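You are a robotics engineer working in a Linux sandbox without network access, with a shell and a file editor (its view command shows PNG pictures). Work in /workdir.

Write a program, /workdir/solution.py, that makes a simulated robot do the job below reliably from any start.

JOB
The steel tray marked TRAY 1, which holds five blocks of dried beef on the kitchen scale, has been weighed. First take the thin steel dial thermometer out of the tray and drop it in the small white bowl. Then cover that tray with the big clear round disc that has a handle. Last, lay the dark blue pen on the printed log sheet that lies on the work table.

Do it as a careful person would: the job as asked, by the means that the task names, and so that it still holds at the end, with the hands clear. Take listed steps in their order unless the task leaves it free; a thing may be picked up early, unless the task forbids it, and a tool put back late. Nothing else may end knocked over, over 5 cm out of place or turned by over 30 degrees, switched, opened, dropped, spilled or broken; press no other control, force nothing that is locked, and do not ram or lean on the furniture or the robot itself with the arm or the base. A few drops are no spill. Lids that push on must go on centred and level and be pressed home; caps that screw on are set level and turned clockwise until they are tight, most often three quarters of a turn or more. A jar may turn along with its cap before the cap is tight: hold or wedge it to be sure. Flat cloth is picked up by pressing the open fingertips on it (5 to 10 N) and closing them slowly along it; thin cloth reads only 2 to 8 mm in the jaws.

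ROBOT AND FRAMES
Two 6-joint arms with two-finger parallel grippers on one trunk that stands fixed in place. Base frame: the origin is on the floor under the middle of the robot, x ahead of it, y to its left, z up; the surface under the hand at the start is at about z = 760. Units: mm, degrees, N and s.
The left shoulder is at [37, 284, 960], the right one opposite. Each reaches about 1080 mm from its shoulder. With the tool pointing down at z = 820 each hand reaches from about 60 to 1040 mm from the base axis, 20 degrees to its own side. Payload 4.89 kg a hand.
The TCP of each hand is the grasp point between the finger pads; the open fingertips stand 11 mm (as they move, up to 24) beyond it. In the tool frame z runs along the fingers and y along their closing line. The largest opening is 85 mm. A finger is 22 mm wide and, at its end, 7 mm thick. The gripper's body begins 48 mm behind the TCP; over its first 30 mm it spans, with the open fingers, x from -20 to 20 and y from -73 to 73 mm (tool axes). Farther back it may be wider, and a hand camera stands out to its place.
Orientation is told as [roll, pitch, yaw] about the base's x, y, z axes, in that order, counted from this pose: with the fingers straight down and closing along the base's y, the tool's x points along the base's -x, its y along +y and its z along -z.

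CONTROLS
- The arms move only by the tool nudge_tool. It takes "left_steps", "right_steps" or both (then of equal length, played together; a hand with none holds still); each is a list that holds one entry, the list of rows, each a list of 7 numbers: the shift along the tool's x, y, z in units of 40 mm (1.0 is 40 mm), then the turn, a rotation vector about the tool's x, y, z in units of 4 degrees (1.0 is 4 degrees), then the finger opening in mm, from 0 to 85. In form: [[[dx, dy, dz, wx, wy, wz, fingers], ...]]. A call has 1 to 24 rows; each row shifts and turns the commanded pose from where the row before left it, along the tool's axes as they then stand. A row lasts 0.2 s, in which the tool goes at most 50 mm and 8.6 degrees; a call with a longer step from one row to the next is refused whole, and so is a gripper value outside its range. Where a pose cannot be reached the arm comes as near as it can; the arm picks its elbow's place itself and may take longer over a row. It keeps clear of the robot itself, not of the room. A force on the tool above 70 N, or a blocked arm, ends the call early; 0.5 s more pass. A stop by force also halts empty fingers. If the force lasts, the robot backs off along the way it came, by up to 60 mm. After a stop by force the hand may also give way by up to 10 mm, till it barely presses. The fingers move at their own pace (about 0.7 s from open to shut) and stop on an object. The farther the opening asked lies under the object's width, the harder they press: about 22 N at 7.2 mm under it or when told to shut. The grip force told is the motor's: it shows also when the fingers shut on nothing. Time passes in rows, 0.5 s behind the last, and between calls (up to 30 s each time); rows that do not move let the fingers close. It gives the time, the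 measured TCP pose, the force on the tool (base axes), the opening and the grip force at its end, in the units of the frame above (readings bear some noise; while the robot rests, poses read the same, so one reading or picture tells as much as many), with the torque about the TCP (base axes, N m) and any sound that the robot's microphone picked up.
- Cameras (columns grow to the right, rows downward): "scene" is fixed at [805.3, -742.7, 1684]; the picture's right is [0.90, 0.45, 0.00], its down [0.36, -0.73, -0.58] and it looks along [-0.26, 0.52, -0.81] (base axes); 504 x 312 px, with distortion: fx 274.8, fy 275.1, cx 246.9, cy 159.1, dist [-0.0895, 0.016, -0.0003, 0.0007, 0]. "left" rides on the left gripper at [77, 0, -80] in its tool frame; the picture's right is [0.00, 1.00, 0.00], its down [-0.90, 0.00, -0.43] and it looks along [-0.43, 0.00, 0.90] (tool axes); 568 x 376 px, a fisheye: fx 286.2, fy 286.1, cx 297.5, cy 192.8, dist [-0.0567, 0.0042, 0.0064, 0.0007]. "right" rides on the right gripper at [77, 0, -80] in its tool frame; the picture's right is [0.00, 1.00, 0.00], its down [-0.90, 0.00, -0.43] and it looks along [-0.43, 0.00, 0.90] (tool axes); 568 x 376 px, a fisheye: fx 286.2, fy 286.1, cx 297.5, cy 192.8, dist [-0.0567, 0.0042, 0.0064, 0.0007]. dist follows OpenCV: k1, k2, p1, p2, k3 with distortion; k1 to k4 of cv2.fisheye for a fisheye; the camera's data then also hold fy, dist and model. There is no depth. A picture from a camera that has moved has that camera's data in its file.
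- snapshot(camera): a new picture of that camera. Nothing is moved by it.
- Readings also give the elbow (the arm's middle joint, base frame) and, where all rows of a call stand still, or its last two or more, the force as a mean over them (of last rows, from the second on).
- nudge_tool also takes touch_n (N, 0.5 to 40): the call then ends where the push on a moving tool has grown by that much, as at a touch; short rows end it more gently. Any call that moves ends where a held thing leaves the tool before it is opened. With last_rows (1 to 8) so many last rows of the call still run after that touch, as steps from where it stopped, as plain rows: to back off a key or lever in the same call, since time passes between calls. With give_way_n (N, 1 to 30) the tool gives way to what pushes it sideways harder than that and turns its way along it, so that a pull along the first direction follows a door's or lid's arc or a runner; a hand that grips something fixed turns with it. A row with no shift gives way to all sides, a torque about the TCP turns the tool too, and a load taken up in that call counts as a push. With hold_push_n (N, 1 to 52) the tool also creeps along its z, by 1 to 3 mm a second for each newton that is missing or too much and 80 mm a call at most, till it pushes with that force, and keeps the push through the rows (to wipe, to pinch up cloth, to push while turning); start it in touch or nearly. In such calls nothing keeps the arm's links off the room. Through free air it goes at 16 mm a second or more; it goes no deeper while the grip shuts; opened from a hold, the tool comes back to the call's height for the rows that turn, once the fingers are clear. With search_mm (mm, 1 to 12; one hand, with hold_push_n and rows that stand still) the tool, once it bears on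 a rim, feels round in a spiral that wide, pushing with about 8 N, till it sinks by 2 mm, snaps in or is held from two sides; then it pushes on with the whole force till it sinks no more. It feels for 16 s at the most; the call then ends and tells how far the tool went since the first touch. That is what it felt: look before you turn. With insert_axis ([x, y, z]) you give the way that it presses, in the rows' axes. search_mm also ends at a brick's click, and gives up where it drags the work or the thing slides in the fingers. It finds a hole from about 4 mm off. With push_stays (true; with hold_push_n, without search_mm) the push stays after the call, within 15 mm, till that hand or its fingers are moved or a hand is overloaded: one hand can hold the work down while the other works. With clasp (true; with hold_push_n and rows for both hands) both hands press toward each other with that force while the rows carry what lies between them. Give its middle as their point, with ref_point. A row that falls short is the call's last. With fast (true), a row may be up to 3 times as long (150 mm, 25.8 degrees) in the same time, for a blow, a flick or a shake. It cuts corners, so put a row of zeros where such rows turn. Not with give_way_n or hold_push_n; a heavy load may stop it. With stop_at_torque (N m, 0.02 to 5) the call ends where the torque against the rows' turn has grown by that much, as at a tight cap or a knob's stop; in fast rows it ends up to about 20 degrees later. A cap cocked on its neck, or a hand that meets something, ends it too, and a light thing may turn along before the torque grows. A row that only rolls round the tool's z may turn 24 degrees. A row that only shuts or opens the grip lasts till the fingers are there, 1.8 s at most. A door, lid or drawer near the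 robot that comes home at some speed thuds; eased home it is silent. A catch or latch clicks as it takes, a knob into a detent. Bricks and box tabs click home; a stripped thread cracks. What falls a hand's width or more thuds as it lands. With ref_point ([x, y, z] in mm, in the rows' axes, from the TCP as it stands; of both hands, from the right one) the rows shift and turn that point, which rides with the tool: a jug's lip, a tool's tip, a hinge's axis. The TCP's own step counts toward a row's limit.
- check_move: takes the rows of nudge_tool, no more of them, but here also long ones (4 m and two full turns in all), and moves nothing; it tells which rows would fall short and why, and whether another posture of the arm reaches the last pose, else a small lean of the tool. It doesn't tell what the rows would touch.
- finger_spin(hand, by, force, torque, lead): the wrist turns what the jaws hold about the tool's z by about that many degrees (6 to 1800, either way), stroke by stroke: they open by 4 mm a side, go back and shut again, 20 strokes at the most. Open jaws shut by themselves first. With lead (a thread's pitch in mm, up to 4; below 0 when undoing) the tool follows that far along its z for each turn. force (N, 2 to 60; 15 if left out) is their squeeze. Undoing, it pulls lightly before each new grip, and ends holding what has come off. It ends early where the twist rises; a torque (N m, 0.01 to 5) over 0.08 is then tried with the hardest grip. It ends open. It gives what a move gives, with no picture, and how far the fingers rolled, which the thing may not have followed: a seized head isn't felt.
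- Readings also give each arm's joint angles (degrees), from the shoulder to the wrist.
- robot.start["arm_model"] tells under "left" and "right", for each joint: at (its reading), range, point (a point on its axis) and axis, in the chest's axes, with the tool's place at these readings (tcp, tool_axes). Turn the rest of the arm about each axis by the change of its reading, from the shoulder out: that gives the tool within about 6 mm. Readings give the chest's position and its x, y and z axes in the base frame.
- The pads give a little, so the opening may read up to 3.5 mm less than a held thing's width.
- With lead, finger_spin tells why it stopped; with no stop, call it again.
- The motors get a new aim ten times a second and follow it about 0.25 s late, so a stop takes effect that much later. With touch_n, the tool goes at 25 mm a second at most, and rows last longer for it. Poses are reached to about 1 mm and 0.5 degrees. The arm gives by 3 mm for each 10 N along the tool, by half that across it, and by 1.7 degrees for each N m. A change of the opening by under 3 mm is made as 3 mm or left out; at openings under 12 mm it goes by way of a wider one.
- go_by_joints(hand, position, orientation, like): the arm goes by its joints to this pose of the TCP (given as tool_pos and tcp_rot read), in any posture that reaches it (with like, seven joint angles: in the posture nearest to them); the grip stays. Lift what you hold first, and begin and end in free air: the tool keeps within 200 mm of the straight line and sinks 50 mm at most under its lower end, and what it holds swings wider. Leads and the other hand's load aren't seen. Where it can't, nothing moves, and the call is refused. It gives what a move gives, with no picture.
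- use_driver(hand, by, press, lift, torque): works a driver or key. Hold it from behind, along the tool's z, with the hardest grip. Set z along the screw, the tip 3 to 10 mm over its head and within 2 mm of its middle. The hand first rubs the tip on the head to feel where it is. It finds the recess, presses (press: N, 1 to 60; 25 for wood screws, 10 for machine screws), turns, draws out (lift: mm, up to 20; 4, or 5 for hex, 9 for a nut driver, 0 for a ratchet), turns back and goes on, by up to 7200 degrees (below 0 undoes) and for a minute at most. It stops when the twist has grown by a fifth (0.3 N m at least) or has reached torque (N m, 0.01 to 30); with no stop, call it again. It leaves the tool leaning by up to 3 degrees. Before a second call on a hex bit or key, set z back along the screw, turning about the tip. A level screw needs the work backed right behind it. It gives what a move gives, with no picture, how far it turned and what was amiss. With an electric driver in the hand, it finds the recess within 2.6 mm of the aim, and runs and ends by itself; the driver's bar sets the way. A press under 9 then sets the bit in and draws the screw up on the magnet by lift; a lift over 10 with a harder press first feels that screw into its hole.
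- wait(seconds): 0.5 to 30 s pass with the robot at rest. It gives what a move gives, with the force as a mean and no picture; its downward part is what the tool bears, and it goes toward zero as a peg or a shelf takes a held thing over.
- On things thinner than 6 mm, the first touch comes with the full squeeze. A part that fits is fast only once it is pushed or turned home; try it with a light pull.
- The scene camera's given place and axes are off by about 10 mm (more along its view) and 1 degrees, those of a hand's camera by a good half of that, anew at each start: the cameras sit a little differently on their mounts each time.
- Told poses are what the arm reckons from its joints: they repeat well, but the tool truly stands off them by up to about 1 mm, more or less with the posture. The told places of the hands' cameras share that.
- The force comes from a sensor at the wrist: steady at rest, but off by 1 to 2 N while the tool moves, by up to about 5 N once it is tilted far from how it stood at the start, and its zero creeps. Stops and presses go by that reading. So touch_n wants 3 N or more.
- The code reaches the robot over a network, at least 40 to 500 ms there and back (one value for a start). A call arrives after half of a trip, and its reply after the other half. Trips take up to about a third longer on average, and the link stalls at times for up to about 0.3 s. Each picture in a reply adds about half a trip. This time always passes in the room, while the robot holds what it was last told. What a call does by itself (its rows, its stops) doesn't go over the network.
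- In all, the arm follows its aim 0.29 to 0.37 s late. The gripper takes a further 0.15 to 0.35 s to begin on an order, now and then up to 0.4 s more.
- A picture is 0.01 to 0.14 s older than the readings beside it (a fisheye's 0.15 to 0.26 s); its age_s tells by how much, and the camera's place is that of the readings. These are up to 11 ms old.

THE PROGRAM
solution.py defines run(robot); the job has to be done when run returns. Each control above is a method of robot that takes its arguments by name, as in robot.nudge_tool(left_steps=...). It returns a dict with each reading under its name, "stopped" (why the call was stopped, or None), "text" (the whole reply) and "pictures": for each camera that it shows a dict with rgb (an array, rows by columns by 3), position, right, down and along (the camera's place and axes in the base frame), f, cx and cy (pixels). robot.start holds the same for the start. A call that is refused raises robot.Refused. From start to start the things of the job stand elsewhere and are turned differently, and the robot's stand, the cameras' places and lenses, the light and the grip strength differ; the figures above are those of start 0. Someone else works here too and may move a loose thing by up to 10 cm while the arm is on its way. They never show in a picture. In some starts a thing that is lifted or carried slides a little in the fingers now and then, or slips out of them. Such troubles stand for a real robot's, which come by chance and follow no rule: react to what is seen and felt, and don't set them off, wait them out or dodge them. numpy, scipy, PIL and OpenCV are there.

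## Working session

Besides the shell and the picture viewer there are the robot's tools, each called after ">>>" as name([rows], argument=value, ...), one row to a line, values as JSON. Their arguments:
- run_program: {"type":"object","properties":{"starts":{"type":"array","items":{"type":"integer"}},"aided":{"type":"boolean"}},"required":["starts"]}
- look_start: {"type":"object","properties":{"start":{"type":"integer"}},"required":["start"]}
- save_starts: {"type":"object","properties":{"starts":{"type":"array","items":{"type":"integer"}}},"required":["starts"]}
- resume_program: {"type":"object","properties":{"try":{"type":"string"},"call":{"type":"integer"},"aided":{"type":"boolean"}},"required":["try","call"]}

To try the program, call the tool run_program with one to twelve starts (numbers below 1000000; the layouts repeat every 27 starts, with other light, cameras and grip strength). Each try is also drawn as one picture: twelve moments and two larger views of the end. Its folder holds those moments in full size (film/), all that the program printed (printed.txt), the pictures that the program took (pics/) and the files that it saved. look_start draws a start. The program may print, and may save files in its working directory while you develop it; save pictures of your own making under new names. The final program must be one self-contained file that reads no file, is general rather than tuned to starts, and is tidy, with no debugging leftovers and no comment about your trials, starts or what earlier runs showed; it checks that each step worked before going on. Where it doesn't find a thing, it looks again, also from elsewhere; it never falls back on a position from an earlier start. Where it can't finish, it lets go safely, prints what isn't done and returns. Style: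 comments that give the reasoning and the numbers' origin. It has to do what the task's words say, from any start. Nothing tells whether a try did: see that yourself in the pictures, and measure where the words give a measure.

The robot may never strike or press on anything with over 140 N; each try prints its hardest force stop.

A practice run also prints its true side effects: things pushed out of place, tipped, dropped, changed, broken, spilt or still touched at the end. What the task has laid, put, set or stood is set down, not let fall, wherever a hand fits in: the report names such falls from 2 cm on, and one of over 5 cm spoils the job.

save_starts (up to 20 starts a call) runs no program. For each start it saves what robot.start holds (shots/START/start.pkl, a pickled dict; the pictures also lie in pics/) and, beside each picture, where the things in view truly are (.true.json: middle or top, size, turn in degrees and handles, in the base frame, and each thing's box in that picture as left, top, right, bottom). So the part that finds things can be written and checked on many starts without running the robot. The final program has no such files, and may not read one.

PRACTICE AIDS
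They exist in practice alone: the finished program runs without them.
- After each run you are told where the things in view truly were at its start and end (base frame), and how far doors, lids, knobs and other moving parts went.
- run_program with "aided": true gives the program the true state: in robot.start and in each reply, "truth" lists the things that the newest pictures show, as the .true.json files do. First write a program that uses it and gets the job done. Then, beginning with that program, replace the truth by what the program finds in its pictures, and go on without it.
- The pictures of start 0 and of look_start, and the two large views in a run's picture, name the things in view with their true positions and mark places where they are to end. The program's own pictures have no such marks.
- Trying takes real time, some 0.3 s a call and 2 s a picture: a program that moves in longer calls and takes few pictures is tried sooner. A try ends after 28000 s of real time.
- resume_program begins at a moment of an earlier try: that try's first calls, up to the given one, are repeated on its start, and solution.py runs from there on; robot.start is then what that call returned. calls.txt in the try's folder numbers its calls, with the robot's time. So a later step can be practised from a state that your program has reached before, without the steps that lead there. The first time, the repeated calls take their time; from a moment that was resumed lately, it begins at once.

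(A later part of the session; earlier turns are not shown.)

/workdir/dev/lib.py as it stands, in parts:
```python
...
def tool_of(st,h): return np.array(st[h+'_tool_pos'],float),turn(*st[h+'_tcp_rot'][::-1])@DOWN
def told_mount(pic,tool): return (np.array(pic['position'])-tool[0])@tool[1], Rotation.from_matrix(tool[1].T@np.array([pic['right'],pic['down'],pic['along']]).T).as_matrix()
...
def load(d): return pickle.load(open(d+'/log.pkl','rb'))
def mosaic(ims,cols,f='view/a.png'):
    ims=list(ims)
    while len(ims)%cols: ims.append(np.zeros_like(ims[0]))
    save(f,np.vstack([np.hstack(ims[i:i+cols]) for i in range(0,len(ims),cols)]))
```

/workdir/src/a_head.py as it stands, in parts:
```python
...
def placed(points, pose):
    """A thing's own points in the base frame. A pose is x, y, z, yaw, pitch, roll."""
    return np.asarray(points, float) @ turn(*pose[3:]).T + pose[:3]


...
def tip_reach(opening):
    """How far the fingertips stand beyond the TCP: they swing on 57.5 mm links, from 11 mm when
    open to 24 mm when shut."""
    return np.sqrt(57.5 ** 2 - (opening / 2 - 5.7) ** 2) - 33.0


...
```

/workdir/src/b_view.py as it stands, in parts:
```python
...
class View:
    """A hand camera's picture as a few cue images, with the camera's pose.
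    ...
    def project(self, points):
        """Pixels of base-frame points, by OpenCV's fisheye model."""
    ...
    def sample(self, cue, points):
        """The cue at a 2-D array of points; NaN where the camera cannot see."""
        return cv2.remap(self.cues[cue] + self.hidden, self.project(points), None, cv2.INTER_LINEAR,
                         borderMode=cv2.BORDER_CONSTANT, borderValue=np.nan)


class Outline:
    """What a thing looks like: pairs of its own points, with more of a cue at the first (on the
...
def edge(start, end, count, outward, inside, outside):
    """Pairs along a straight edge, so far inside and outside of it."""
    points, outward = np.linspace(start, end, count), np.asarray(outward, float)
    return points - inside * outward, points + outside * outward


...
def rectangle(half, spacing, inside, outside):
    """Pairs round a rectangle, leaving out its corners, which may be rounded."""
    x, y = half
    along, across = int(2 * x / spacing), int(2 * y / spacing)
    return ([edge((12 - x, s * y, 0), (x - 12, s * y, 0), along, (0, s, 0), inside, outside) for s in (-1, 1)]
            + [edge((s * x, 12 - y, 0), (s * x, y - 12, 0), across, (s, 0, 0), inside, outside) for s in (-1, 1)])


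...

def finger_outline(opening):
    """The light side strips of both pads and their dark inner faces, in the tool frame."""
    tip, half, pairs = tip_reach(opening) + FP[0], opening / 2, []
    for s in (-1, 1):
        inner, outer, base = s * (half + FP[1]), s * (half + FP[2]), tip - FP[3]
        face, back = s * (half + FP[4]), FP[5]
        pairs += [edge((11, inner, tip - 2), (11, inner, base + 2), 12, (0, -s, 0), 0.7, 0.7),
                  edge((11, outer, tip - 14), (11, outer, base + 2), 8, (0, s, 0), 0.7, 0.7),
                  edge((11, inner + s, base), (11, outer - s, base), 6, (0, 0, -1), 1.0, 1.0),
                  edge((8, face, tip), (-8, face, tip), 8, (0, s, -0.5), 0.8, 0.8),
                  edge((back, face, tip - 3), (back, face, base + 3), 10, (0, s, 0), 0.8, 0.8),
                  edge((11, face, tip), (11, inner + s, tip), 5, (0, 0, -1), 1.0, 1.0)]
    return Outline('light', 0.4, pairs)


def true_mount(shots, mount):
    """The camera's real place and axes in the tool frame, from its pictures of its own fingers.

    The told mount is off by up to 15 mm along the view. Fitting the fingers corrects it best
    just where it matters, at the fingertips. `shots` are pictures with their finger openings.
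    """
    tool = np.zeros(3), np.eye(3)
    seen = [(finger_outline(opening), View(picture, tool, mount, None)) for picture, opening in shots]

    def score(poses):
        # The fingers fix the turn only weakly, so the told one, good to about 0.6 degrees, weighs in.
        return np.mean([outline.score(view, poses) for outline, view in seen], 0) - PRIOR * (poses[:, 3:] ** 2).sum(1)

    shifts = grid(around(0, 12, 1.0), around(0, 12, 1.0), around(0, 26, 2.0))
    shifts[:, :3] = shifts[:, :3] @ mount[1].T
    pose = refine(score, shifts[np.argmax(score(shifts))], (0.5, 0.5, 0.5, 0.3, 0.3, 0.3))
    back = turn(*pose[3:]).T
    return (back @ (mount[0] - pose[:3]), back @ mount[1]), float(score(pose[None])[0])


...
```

```bash
cd /workdir; cat dev/lib.py; cat dev/base.py; cat dev/aided.py; cat dev/lm.py; cat dev/t_mount.py
```

```text
import sys,glob,pickle,os,time,json
import numpy as np
np.set_printoptions(suppress=True,linewidth=170,precision=2)
for f in sorted(glob.glob('/workdir/src/*.py')): exec(compile(open(f).read(),f,'exec'))
def tool_of(st,h): return np.array(st[h+'_tool_pos'],float),turn(*st[h+'_tcp_rot'][::-1])@DOWN
def told_mount(pic,tool): return (np.array(pic['position'])-tool[0])@tool[1], Rotation.from_matrix(tool[1].T@np.array([pic['right'],pic['down'],pic['along']]).T).as_matrix()
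def save(f,rgb): cv2.imwrite(f,np.ascontiguousarray(rgb[...,::-1]))
def load(d): return pickle.load(open(d+'/log.pkl','rb'))
def mosaic(ims,cols,f='view/a.png'):
    ims=list(ims)
    while len(ims)%cols: ims.append(np.zeros_like(ims[0]))
    save(f,np.vstack([np.hstack(ims[i:i+cols]) for i in range(0,len(ims),cols)]))
import numpy as np, cv2, pickle
from scipy.spatial.transform import Rotation as Rot
DOWN=np.diag([-1.,1,-1])
def ori(yaw=0,lean=0,roll=0):
    # lean>0: fingers point away from the camera's side
    return (Rot.from_euler('z',yaw,degrees=True)*Rot.from_euler('y',-lean,degrees=True)*Rot.from_euler('x',roll,degrees=True)).as_matrix()@DOWN
class Bot:
    def __init__(s,robot):
        s.r=robot; s.st=robot.start; s.grip={'left':85,'right':85}; s.log=[]; s.held=None; s.last={}; s.truth={}; s.note(robot.start)
    def note(s,r):
        for t in r.get('truth',[]) or []:
            s.truth[t['name']]=t
        if 'left_tool_pos' in r and 'right_tool_pos' in r: s.st=r
        else: s.st={**s.st,**r}
    def pose(s,h):
        return np.array(s.st[h+'_tool_pos'],float),Rot.from_euler('xyz',s.st[h+'_tcp_rot'],degrees=True).as_matrix()@DOWN
    def move(s,h,p=None,R=None,grip=None,step=40,turn=8,**kw):
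        p0,R0=s.pose(h)
        p=p0 if p is None else np.array(p,float); R=R0 if R is None else R
        if grip is not None: s.grip[h]=grip
        rv=Rot.from_matrix(R0.T@R).as_rotvec()
        n=int(max(1,np.ceil(np.linalg.norm(p-p0)/step),np.ceil(np.degrees(np.linalg.norm(rv))/turn)))
        rows=[]
        for i in range(n):
            Ri=R0@Rot.from_rotvec(rv*i/n).as_matrix()
            rows.append([*(Ri.T@(p-p0)/n/40),*(np.degrees(rv)/n/4),s.grip[h]])
        rows=[[float(x) for x in r] for r in rows]
        for k in range(0,n,24):
            r=s.r.nudge_tool(**{h+'_steps':[rows[k:k+24]]},**kw); s.note(r)
            if r['stopped']: print('STOP',r['stopped'][:110]); break
        q,Q=s.pose(h)
        x=''
        if s.held:
            t=s.truth[s.held]; x='| in hand %s tilt %s'%(((np.array(t['centre'])-q)@Q).round(0),t['tilt'])
        if s.held or np.linalg.norm(q-p)>3: print(h,'t',r['time'],'at',q.round(0),'err %.1f'%np.linalg.norm(q-p),'F',r[h+'_contact_force'],'w',r[h+'_grip_width'],r[h+'_grip_force'],x)
        for n,t in s.truth.items():
            if 'block' in n: continue
            if n in s.last and n!=s.held and np.linalg.norm(np.array(t['centre'])-s.last[n])>2.5: print('MOVED',n,s.last[n],t['centre'],t.get('tilt'),'t',r['time'],h,'at',q.round(0))
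            s.last[n]=t['centre']
        return r
    def snap(s,c,tag=''):
        r=s.r.snapshot(camera=c); s.note(r)
        s.log.append(dict(tag=tag,cam=c,pic=r['pictures'][c],st={k:v for k,v in s.st.items() if k not in('pictures','truth','arm_model')},truth=dict(s.truth)))
        return r
    def save(s):
        pickle.dump(s.log,open('log.pkl','wb'))
def unit(a): return np.array([np.cos(np.radians(a)),np.sin(np.radians(a)),0.])
def tilted(R,deg,az):
    return Rot.from_rotvec(np.cross([0,0,-1.],unit(az))*np.radians(deg)).as_matrix()@R
def wrap(a,p=360): return (a+p/2)%p-p/2
def az(h,p): return np.degrees(np.arctan2(p[1]-(420 if h=='left' else -420),p[0]-60))
Z=np.array([0,0,1.])
def run(robot):
    b=Bot(robot); T=b.truth
    for c in('left','right'):
        b.log.append(dict(tag='start',cam=c,pic=robot.start['pictures'][c],st={k:v for k,v in b.st.items() if k not in('pictures','truth','arm_model')},truth=dict(b.truth)))
    C=lambda n: np.array(T[n]['centre'],float)
    try:
        b.move('right',[760,-280,1130],ori(0,10)); b.snap('right','bowlview')
        b.move('left',[740,83,1090],ori(0,15)); b.snap('left','trayview')
        tr=C('steel tray')
        b.move('left',[tr[0]-60,tr[1],930],ori(-70,0)); b.snap('left','ba1')
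        b.move('left',[tr[0]-60,tr[1],930],ori(50,0)); b.snap('left','ba2')
        b.move('left',[tr[0]-60,tr[1],920],ori(0,30)); b.snap('left','ba3')
        b.move('left',[637,150,1100],ori(0,0)); b.snap('left','penview')
        b.move('left',[600,300,1050],ori(0,0))
        th=C('dial thermometer'); u=unit(T['dial thermometer']['yaw']+90); dial=th-58*u; yaw=T['dial thermometer']['yaw']
        b.move('right',dial+[-40,20,100],ori(70,0)); b.snap('right','ba1')
        b.move('right',dial+[-40,60,100],ori(0,30)); b.snap('right','ba3')
        b.move('right',dial+[0,25,100],ori(yaw,5)); b.snap('right','th1')
        b.move('right',dial+[0,0,50],ori(yaw),grip=24); b.snap('right','th2')
        b.move('right',dial+[0,0,24.5+4.5],ori(yaw),step=2,touch_n=3)
        b.held='dial thermometer'; b.move('right',grip=0)
        b.move('right',dial+[0,0,65],ori(yaw),step=10); b.snap('right','th5')
        t,h,d=[(12,820,57.4),(6,816,55),(0,812,53)][int(robot.start['left_tool_pos'][0]*10)%3]; print('VARIANT',t,h,d)
        for k in range(3):
            bo=C('small bowl'); a=az('right',bo); R=tilted(ori(a-90),-t,a); p=bo-d*unit(a); p[2]=h; p=p-R[:,2]*29
            b.move('right',p+[0,0,45],R,step=25); b.snap('right','bowl1')
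            if np.linalg.norm(C('small bowl')-bo)<2: break
        b.move('right',p,R,step=3,touch_n=3); b.snap('right','bowl2')
        b.move('right',grip=12); b.held=None
        b.move('right',p+[0,0,60],step=15); 
        b.move('right',[bo[0]-40,bo[1],920],ori(0,10),grip=85); b.snap('right','bowl3'); print('IN BOWL',C('dial thermometer')-C('small bowl'),T['dial thermometer']['tilt'],T['dial thermometer']['foot_top_z'])
        b.move('right',[600,-560,1080],ori(0))
        b.move('left',[460,-200,1100],ori(-45)); b.snap('left','discview')
        for k in range(3):
            di=C('clear baffle disc'); a=az('left',di); yaw=a+wrap(T['clear baffle disc']['yaw']-a,180)
            R=tilted(ori(yaw),12,a); bar=np.r_[di[:2],790.5]
            b.move('left',bar-R[:,2]*110,R); b.snap('left','disc1')
            b.move('left',bar-R[:,2]*45,R,grip=36); b.snap('left','disc2')
            if np.linalg.norm(C('clear baffle disc')-di)<2: break
        b.move('left',bar-R[:,2]*7,R,step=4,touch_n=4); b.held='clear baffle disc'
        b.move('left',grip=0)
        p,R=b.pose('left'); off=bar-p
        b.move('left',p+[0,0,20],R,step=5); r=robot.wait(seconds=1); print(r['left_mean force'],r['left_torque'])
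        b.move('left',p+[0,0,88],R,step=15); b.snap('left','disc4')
        a2=az('left',tr); Q=Rot.from_euler('z',a2-a,degrees=True).as_matrix()
        goal=np.r_[tr[:2],790.5+88]-Q@off
        mid=(b.pose('left')[0]+goal)/2
        b.move('left',mid,Q@R,step=25,turn=5); b.snap('left','disc5')
        b.move('left',goal-[5,0,0],Q@R,step=20); b.snap('left','disc6')
        for k in range(4):
            b.move('left',goal-[5,0,40],Q@R,step=1.5,touch_n=6); r=robot.wait(seconds=0.5); print(r['left_mean force'],r['left_torque'])
            if r['left_mean force'][2]>-2: break
        b.move('left',grip=36); b.held=None; p,R=b.pose('left')
        b.move('left',p-R[:,2]*50,step=12)
        b.move('left',[tr[0]-107,tr[1],1050],ori(0,15),grip=85); b.snap('left','disc7')
        b.move('left',[637,150,1100],ori(0,0)); b.snap('left','penview2')
        for k in range(3):
            pe=C('ballpoint pen'); a=az('left',pe); yaw=a+wrap(T['ballpoint pen']['yaw']-a,180); R=ori(yaw)
            b.move('left',pe+[0,0,130],R); b.snap('left','pen1')
            b.move('left',pe+[0,0,55],R,grip=26); b.snap('left','pen2')
            if np.linalg.norm(C('ballpoint pen')-pe)<2: break
        b.move('left',pe+[0,0,21],R,step=3,touch_n=4)
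        b.held='ballpoint pen'; b.move('left',grip=0)
        p,R=b.pose('left'); b.move('left',p+[0,0,30],step=10); b.snap('left','pen4')
        sh=C('batch log sheet'); g=np.array([sh[0]-62,sh[1],p[2]+30]); R=ori(-88 if yaw<0 else 92)
        b.move('left',[g[0]-70,g[1]-30,g[2]],R,step=25)
        b.move('left',g,R,step=25); b.snap('left','pen5')
        b.move('left',g-[0,0,33],R,step=2,touch_n=3)
        b.move('left',grip=26); b.held=None; b.move('left',g+[0,0,40],step=15)
        b.move('left',g+[0,0,200],ori(0),grip=85); b.snap('left','pen6')
    finally:
        b.save()
import sys,cv2,numpy as np,pickle,glob
# lm.py out scale cols runglob tag,tag...
out,sc,cols=sys.argv[1],float(sys.argv[2]),int(sys.argv[3]); tags=sys.argv[5].split(',')
ims=[]
for d in sorted(sum([glob.glob('runs/'+g+'*') for g in sys.argv[4].split(',')],[])):
    for e in pickle.load(open(d+'/log.pkl','rb')):
        if e['tag'] in tags or tags==['all']:
            im=cv2.resize(np.asarray(e['pic']['rgb'])[...,::-1],(int(568*sc),int(376*sc)),interpolation=cv2.INTER_CUBIC if sc>=1 else cv2.INTER_AREA)
            cv2.putText(im,d[5:]+' '+e['tag'],(3,14),0,0.5,(0,255,255),1); ims.append(im)
while len(ims)%cols: ims.append(np.zeros_like(ims[0]))
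cv2.imwrite(out,np.vstack([np.hstack(ims[i:i+cols]) for i in range(0,len(ims),cols)]))
exec(open('/workdir/dev/lib.py').read())
M=pickle.load(open('dev/mounts2.pkl','rb'))
D=[]
for (d,h),m in M.items():
    L=load(d); es=[e for e in L if e['cam']==h][:2]
    D.append((d,h,m,told_mount(es[0]['pic'],tool_of(es[0]['st'],h)),[(e['pic'],e['st'][h+'_grip_width']) for e in es]))
def ev(verbose):
    E=[];out=[]
    for d,h,m,m0,shots in D:
        t=time.time(); m1,s=true_mount(shots,m0); out.append(m1)
        r=[]
        for P in([0,0,24],[0,0,100],[60,0,300]):
            q=(np.array(P)-m[0])@m[1]; r+=list(m1[0]+m1[1]@q-P)
        rot=Rotation.from_matrix(m1[1]@m[1].T).as_rotvec(degrees=True); E.append(np.r_[r,rot])
        if verbose: print(d[5:],h,'%.2f'%s,np.array(r).round(1),rot,'%.1fs'%(time.time()-t))
    print('mean',np.mean(E,0)); print('std ',np.std(E,0)); return out
out=ev(True)
for PRIOR in(0.002,0.03,10): print(PRIOR); ev(False)
```

```bash
cd /workdir; python dev/lm.py view/a.png 0.62 4 004,005_start2,005_start3,005_start5,005_start7,005_start8 bowlview,trayview,penview,discview; python - <<'E'
exec(open('dev/lib.py').read())
L=load('runs/005_start2')
for e in L[2:3]:
    for n,t in L[-1]['truth'].items(): print(n,t)
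print({k:v for k,v in L[2]['pic'].items() if k!='rgb'})
E
```

```text
dial thermometer {'name': 'dial thermometer', 'centre': [828.0, -316.0, 808.0], 'size': [30.0, 30.0, 122.0], 'yaw': -69.0, 'tilt': 117, 'foot_top_z': [765.0, 852.0]}
small bowl {'name': 'small bowl', 'centre': [799.0, -320.0, 794.0], 'size': [150.0, 148.0, 68.0], 'yaw': -92.0, 'tilt': 0, 'foot_top_z': [760.0, 828.0]}
clear baffle disc {'name': 'clear baffle disc', 'centre': [892.0, 81.0, 835.0], 'size': [312.0, 312.0, 35.0], 'yaw': -149.0, 'tilt': 0, 'foot_top_z': [817.0, 852.0], 'handles': [[892.0, 81.0, 847.0]]}
steel tray {'name': 'steel tray', 'centre': [897.0, 83.0, 806.0], 'size': [520.0, 204.0, 21.0], 'yaw': -96.0, 'tilt': 0, 'foot_top_z': [796.0, 817.0]}
ballpoint pen {'name': 'ballpoint pen', 'centre': [747.0, 341.0, 765.0], 'size': [157.0, 10.0, 10.0], 'yaw': -88.0, 'tilt': 0, 'foot_top_z': [760.0, 771.0]}
batch log sheet {'name': 'batch log sheet', 'centre': [815.0, 341.0, 760.0], 'corners': [[929.0, 207.0, 760.0], [916.0, 485.0, 760.0], [700.0, 475.0, 760.0], [713.0, 197.0, 760.0]], 'top_z': 760.0, 'own_corners': [[700.0, 475.0, 760.0], [713.0, 197.0, 760.0], [929.0, 207.0, 760.0], [916.0, 485.0, 760.0]], 'lies_open': 1.0}
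scale on key {'name': 'scale on key', 'centre': [788.0, 143.0, 785.0], 'handles': [[788.0, 143.0, 786.0]], 'moves': 'slides', 'axis': [0.11, -0.01, -0.99], 'now': -0.0, 'shut_open': [0.0, 2.0]}
tare key {'name': 'tare key', 'centre': [779.0, 56.0, 785.0], 'handles': [[779.0, 56.0, 786.0]], 'moves': 'slides', 'axis': [0.11, -0.01, -0.99], 'now': -0.0, 'shut_open': [0.0, 2.0]}
dark beef block {'name': 'dark beef block', 'centre': [904.0, 172.0, 807.0], 'size': [97.0, 175.0, 15.0], 'yaw': -96.0, 'tilt': 0, 'foot_top_z': [799.0, 814.0]}
kitchen scale {'name': 'kitchen scale', 'centre': [850.0, 91.0, 778.0], 'size': [153.0, 212.0, 36.0], 'yaw': -96.0, 'tilt': 0, 'foot_top_z': [760.0, 796.0]}
beef and onion block {'name': 'beef and onion block', 'centre': [894.0, 71.0, 807.0], 'size': [96.0, 174.0, 15.0], 'yaw': -96.0, 'tilt': 0, 'foot_top_z': [799.0, 814.0]}
baking paper liner {'name': 'baking paper liner', 'centre': [897.0, 83.0, 799.0], 'corners': [[1013.0, 321.0, 799.0], [833.0, 339.0, 799.0], [781.0, -154.0, 799.0], [961.0, -173.0, 799.0]], 'top_z': 799.0, 'own_corners': [[833.0, 339.0, 799.0], [781.0, -154.0, 799.0], [961.0, -173.0, 799.0], [1013.0, 321.0, 799.0]], 'lies_open': 1.0}
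door latch {'name': 'door latch', 'centre': [985.0, 93.0, 1213.0], 'handles': [[975.0, 95.0, 1180.0]], 'moves': 'turns', 'axis': [1.0, 0.0, 0.0], 'pivot': [1015.0, 95.0, 1235.0], 'now': 0.0, 'shut_open': [0.0, 90.0]}
dryer door {'name': 'dryer door', 'centre': [1032.0, 269.0, 1236.0], 'handles': [[977.0, 95.0, 1350.0]], 'moves': 'turns', 'axis': [0.0, 0.0, -1.0], 'pivot': [1029.0, 481.0, 1235.0], 'now': 0.0, 'shut_open': [0.0, 115.0]}
flashlight {'name': 'flashlight', 'centre': [1122.0, -21.0, 970.0], 'size': [52.0, 52.0, 170.0], 'yaw': -70.0, 'tilt': 0, 'foot_top_z': [885.0, 1055.0]}
paper clip {'name': 'paper clip', 'centre': [807.0, 459.0, 761.0], 'size': [46.0, 12.0, 1.0], 'yaw': -86.0, 'tilt': 0, 'foot_top_z': [760.0, 762.0]}
flashlight tail button {'name': 'flashlight tail button', 'centre': [1122.0, -21.0, 1057.0], 'handles': [[1122.0, -21.0, 1060.0]], 'moves': 'slides', 'axis': [0.0, 0.0, -1.0], 'now': -0.0, 'shut_open': [0.0, 2.0]}
jar lid {'name': 'jar lid', 'centre': [855.0, -540.0, 768.0], 'size': [90.0, 88.0, 16.0], 'yaw': -90.0, 'tilt': 0, 'foot_top_z': [760.0, 776.0]}
mixing bowl {'name': 'mixing bowl', 'centre': [680.0, -610.0, 810.0], 'size': [210.0, 207.0, 100.0], 'yaw': -90.0, 'tilt': 0, 'foot_top_z': [760.0, 860.0]}
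quart jar {'name': 'quart jar', 'centre': [965.0, -545.0, 843.0], 'size': [94.0, 94.0, 166.0], 'yaw': -90.0, 'tilt': 0, 'foot_top_z': [760.0, 926.0]}
marker pen {'name': 'marker pen', 'centre': [799.0, -637.0, 768.0], 'size': [14.0, 14.0, 124.0], 'yaw': 178.0, 'tilt': 89, 'foot_top_z': [757.0, 779.0]}
marker cap {'name': 'marker cap', 'centre': [797.0, -687.0, 768.0], 'size': [17.0, 19.0, 38.0], 'yaw': 177.0, 'tilt': 89, 'foot_top_z': [755.0, 781.0]}
absorber jar {'name': 'absorber jar', 'centre': [860.0, -765.0, 790.0], 'size': [96.0, 96.0, 60.0], 'yaw': -90.0, 'tilt': 0, 'foot_top_z': [760.0, 820.0]}
open foil bag {'name': 'open foil bag', 'centre': [610.0, -925.0, 883.0], 'corners': [[610.0, -1026.0, 808.0], [610.0, -824.0, 1011.0], [610.0, -824.0, 995.0], [610.0, -1026.0, 839.0]], 'top_z': 1011.0}
scoop {'name': 'scoop', 'centre': [665.0, -775.0, 781.0], 'size': [219.0, 75.0, 41.0], 'yaw': 0.0, 'tilt': 0, 'foot_top_z': [760.0, 801.0], 'handles': [[730.0, -774.0, 785.0]]}
{'position': array([ 671.3, -278.7, 1195.4]), 'right': array([ 0.,  1., -0.]), 'down': array([0.82, 0.  , 0.58]), 'along': array([ 0.58, -0.  , -0.82]), 'f': 286.2, 'cx': 297.5, 'cy': 192.8, 'fy': 286.1, 'dist': array([-0.06,  0.  ,  0.01,  0.  ]), 'model': 'fisheye', 'age_s': 0.163}
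```

View /workdir/view/a.png

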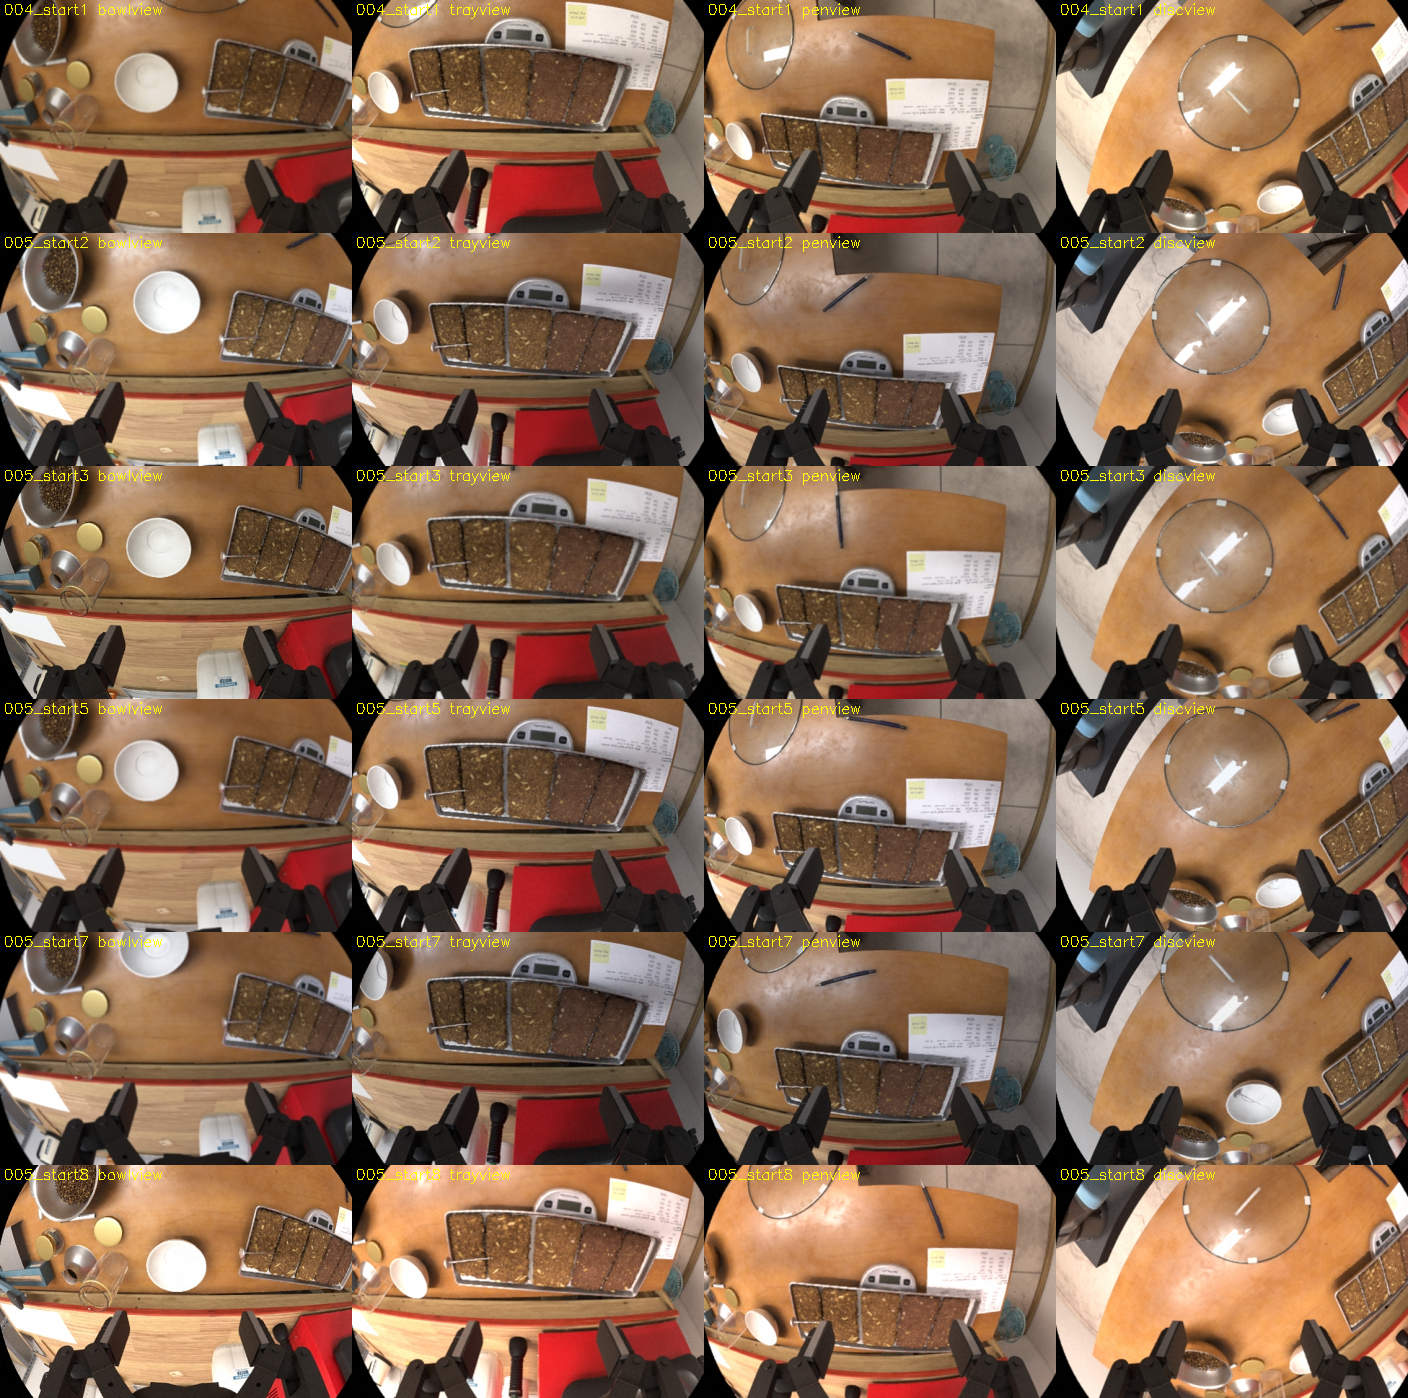

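```bash
cd /workdir; sed -i '/^FP = /d;/^PRIOR = /d' src/b_view.py; python - <<'E'
s=open('/workdir/src/b_view.py').read()
a=s.index('def finger_outline'); b=s.index('def true_mount')
s=s[:a]+'''def finger_outline(opening):
    """The light side strips of both pads and their dark inner faces, in the tool frame."""
    tip, half, pairs = tip_reach(opening) - 2.5, opening / 2, []  # the pads' ends are chamfered
    for s in (-1, 1):
        face, inner, outer, base = s * half, s * (half + 1.5), s * (half + 7), tip - 34
        pairs += [edge((11, inner, tip - 2), (11, inner, base + 2), 12, (0, -s, 0), 0.7, 0.7),
                  edge((11, outer, tip - 14), (11, outer, base + 2), 8, (0, s, 0), 0.7, 0.7),
                  edge((11, inner + s, base), (11, outer - s, base), 6, (0, 0, -1), 1.0, 1.0),
                  edge((8, face, tip), (-8, face, tip), 8, (0, s, -0.5), 0.8, 0.8),
                  edge((-11, face, tip - 3), (-11, face, base + 3), 10, (0, s, 0), 0.8, 0.8),
                  edge((11, face, tip), (11, inner + s, tip), 5, (0, 0, -1), 1.0, 1.0)]
    return Outline('light', 0.4, pairs)


'''+s[b:].replace('PRIOR *','0.02 *').rstrip()+'\n'
open('/workdir/src/b_view.py','w').write(s)
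E
cat >> dev/lib.py <<'E'
def views(tags,runs='00[345]*'):
    """(run, entry, View) for logged pictures"""
    cf='/workdir/dev/mcache.pkl'; MC=pickle.load(open(cf,'rb')) if os.path.exists(cf) else {}
    for d in sorted(glob.glob('/workdir/runs/'+runs)):
        if not os.path.exists(d+'/log.pkl'): continue
        L=load(d)
        for e in L:
            if e['tag'] not in tags.split(','): continue
            h=e['cam']
            if (d,h) not in MC:
                es=[x for x in L if x['cam']==h][:2]
                MC[d,h]=true_mount([(x['pic'],x['st'][h+'_grip_width']) for x in es],told_mount(es[0]['pic'],tool_of(es[0]['st'],h)))[0]
                pickle.dump(MC,open(cf,'wb'))
            yield os.path.basename(d),e,View(e['pic'],tool_of(e['st'],h),MC[d,h],e['st'][h+'_grip_width'])
def tpose(e,name,z=None,dyaw=0):
    t=e['truth'][name]; c=np.array(t['centre'],float)
    return np.array([c[0],c[1],c[2] if z is None else z,t.get('yaw',0)+dyaw,0,0])
def ortho(view,e,pose,half,px=1.0,cue=None,rng=None):
    xs=np.arange(-half[0],half[0],px); ys=np.arange(-half[1],half[1],px)
    P=placed(np.stack([*np.meshgrid(xs,ys),np.zeros((len(ys),len(xs)))],-1),pose)
    if cue is None: return cv2.remap(np.asarray(e['pic']['rgb']),view.project(P),None,cv2.INTER_LINEAR)
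    v=view.sample(cue,P); m=np.nanmedian(v)
    return np.repeat(np.nan_to_num(np.clip((v-m)/rng*128+128,0,255)).astype(np.uint8)[...,None],3,2)
E
python - <<'E'
exec(open('dev/lib.py').read())
ims=[]
for d,e,v in views('trayview'):
    p=tpose(e,'steel tray',817)
    for cue,r in((None,0),('grey',.6),('light',1)):
        im=ortho(v,e,p,(300,130),1.2,cue,r); cv2.rectangle(im,(int(40/1.2),int(28/1.2)),(int(560/1.2),int(232/1.2)),(255,0,0),1) if cue is None else 0; ims.append(im)
mosaic(ims,3)
E
```

```text
(no output)
```

View /workdir/view/a.png

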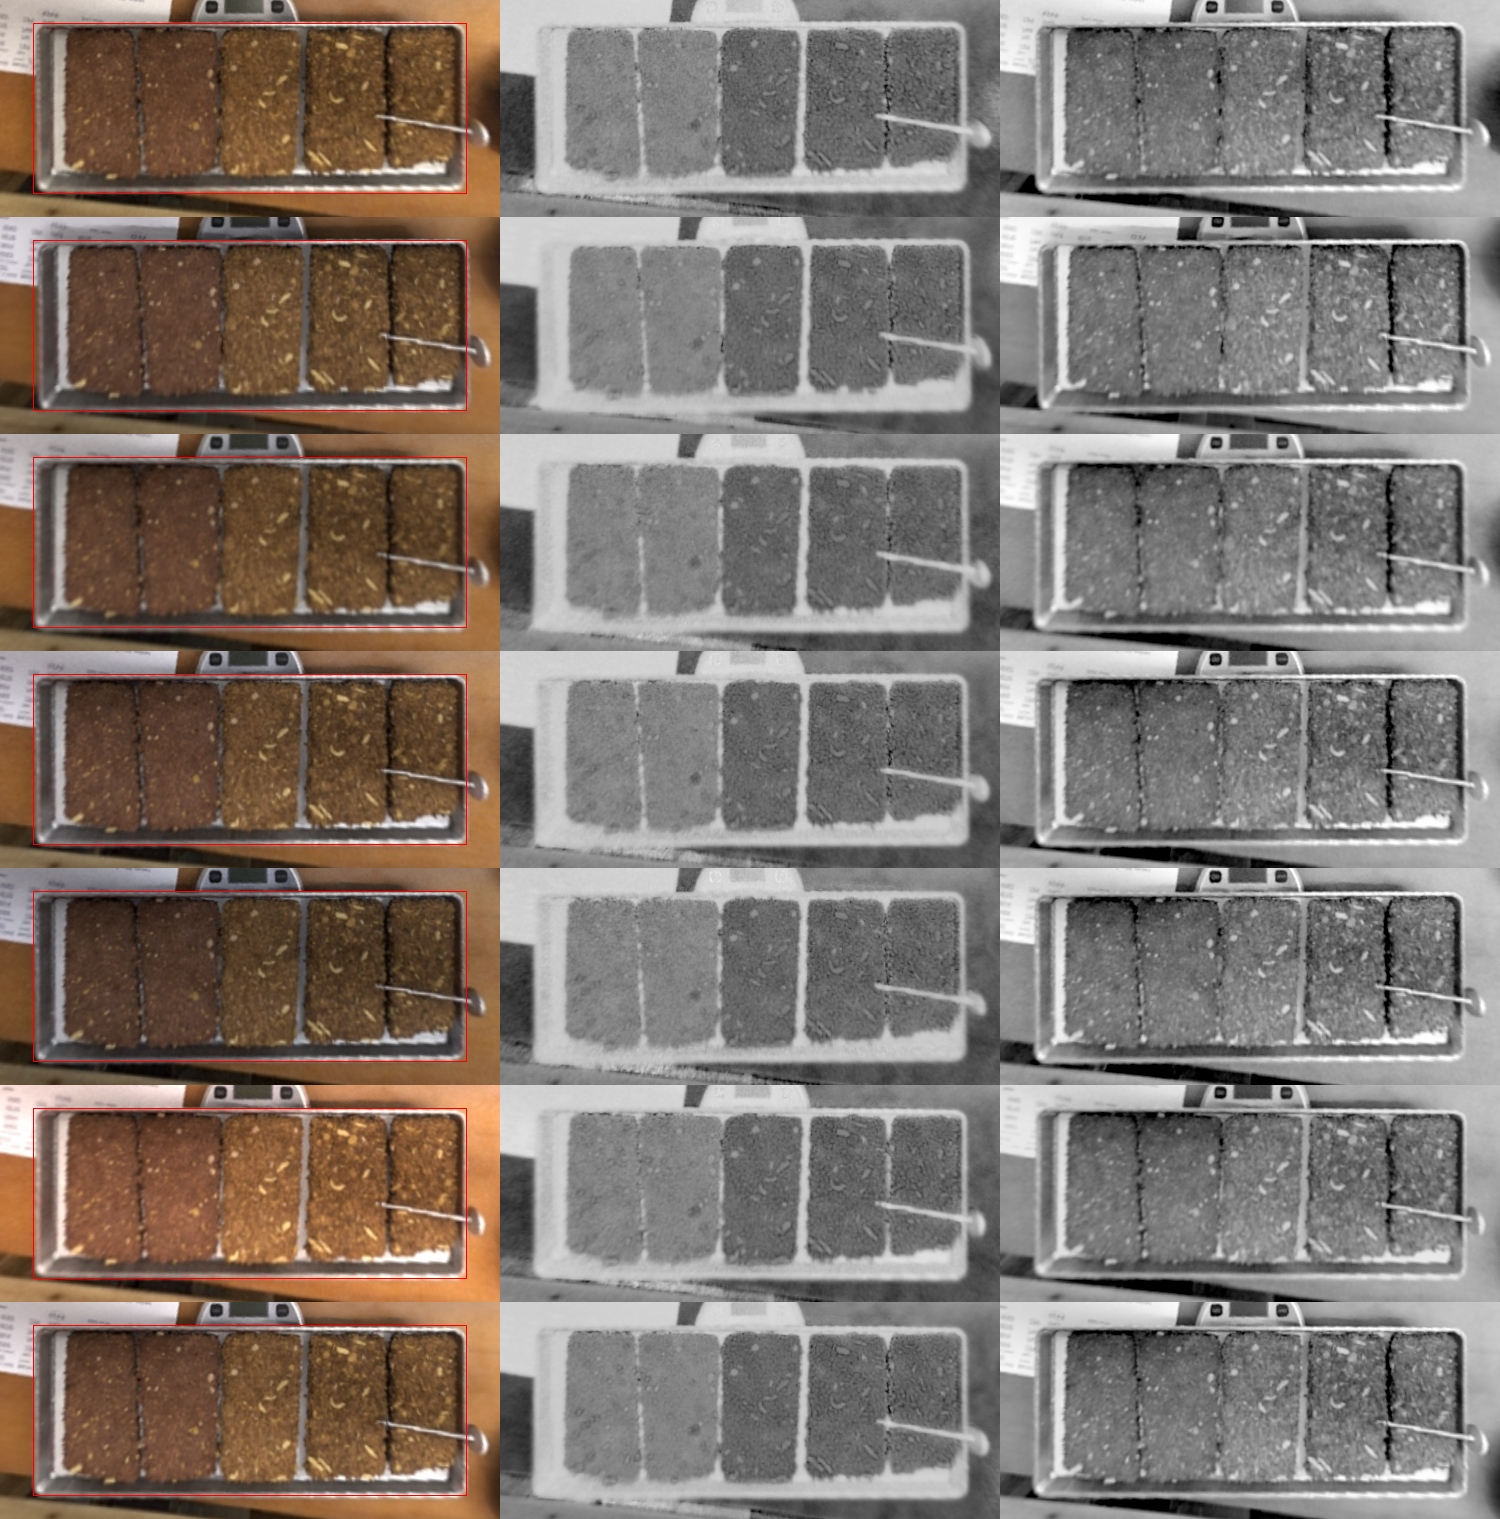

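```bash
cd /workdir; python - <<'E'
exec(open('dev/lib.py').read())
ims=[]
for d,e,v in views('discview'):
    p=tpose(e,'clear baffle disc',766)
    for cue,r in((None,0),('grey',.6),('light',1)):
        ims.append(ortho(v,e,p,(175,175),1.4,cue,r))
    p[2]=790.5
    for cue,r in((None,0),('grey',.6),('light',1)):
        ims.append(ortho(v,e,p,(62.5,62.5),.5,cue,r))
mosaic(ims,6)
ims=[]
for d,e,v in views('disc1,disc2,disc4,disc6,disc7','00[4]*'):
    ims.append(np.asarray(e['pic']['rgb']))
for d,e,v in views('disc1,disc2,disc4,disc6,disc7','005_start3'):
    ims.append(np.asarray(e['pic']['rgb']))
mosaic(ims,3,'view/b.png')
E
```

```text
Traceback (most recent call last):
  File "<stdin>", line 10, in <module>
  File "<string>", line 12, in mosaic
ValueError: all the input array dimensions except for the concatenation axis must match exactly, but along dimension 0, the array at index 0 has size 251 and the array at index 3 has size 250
```

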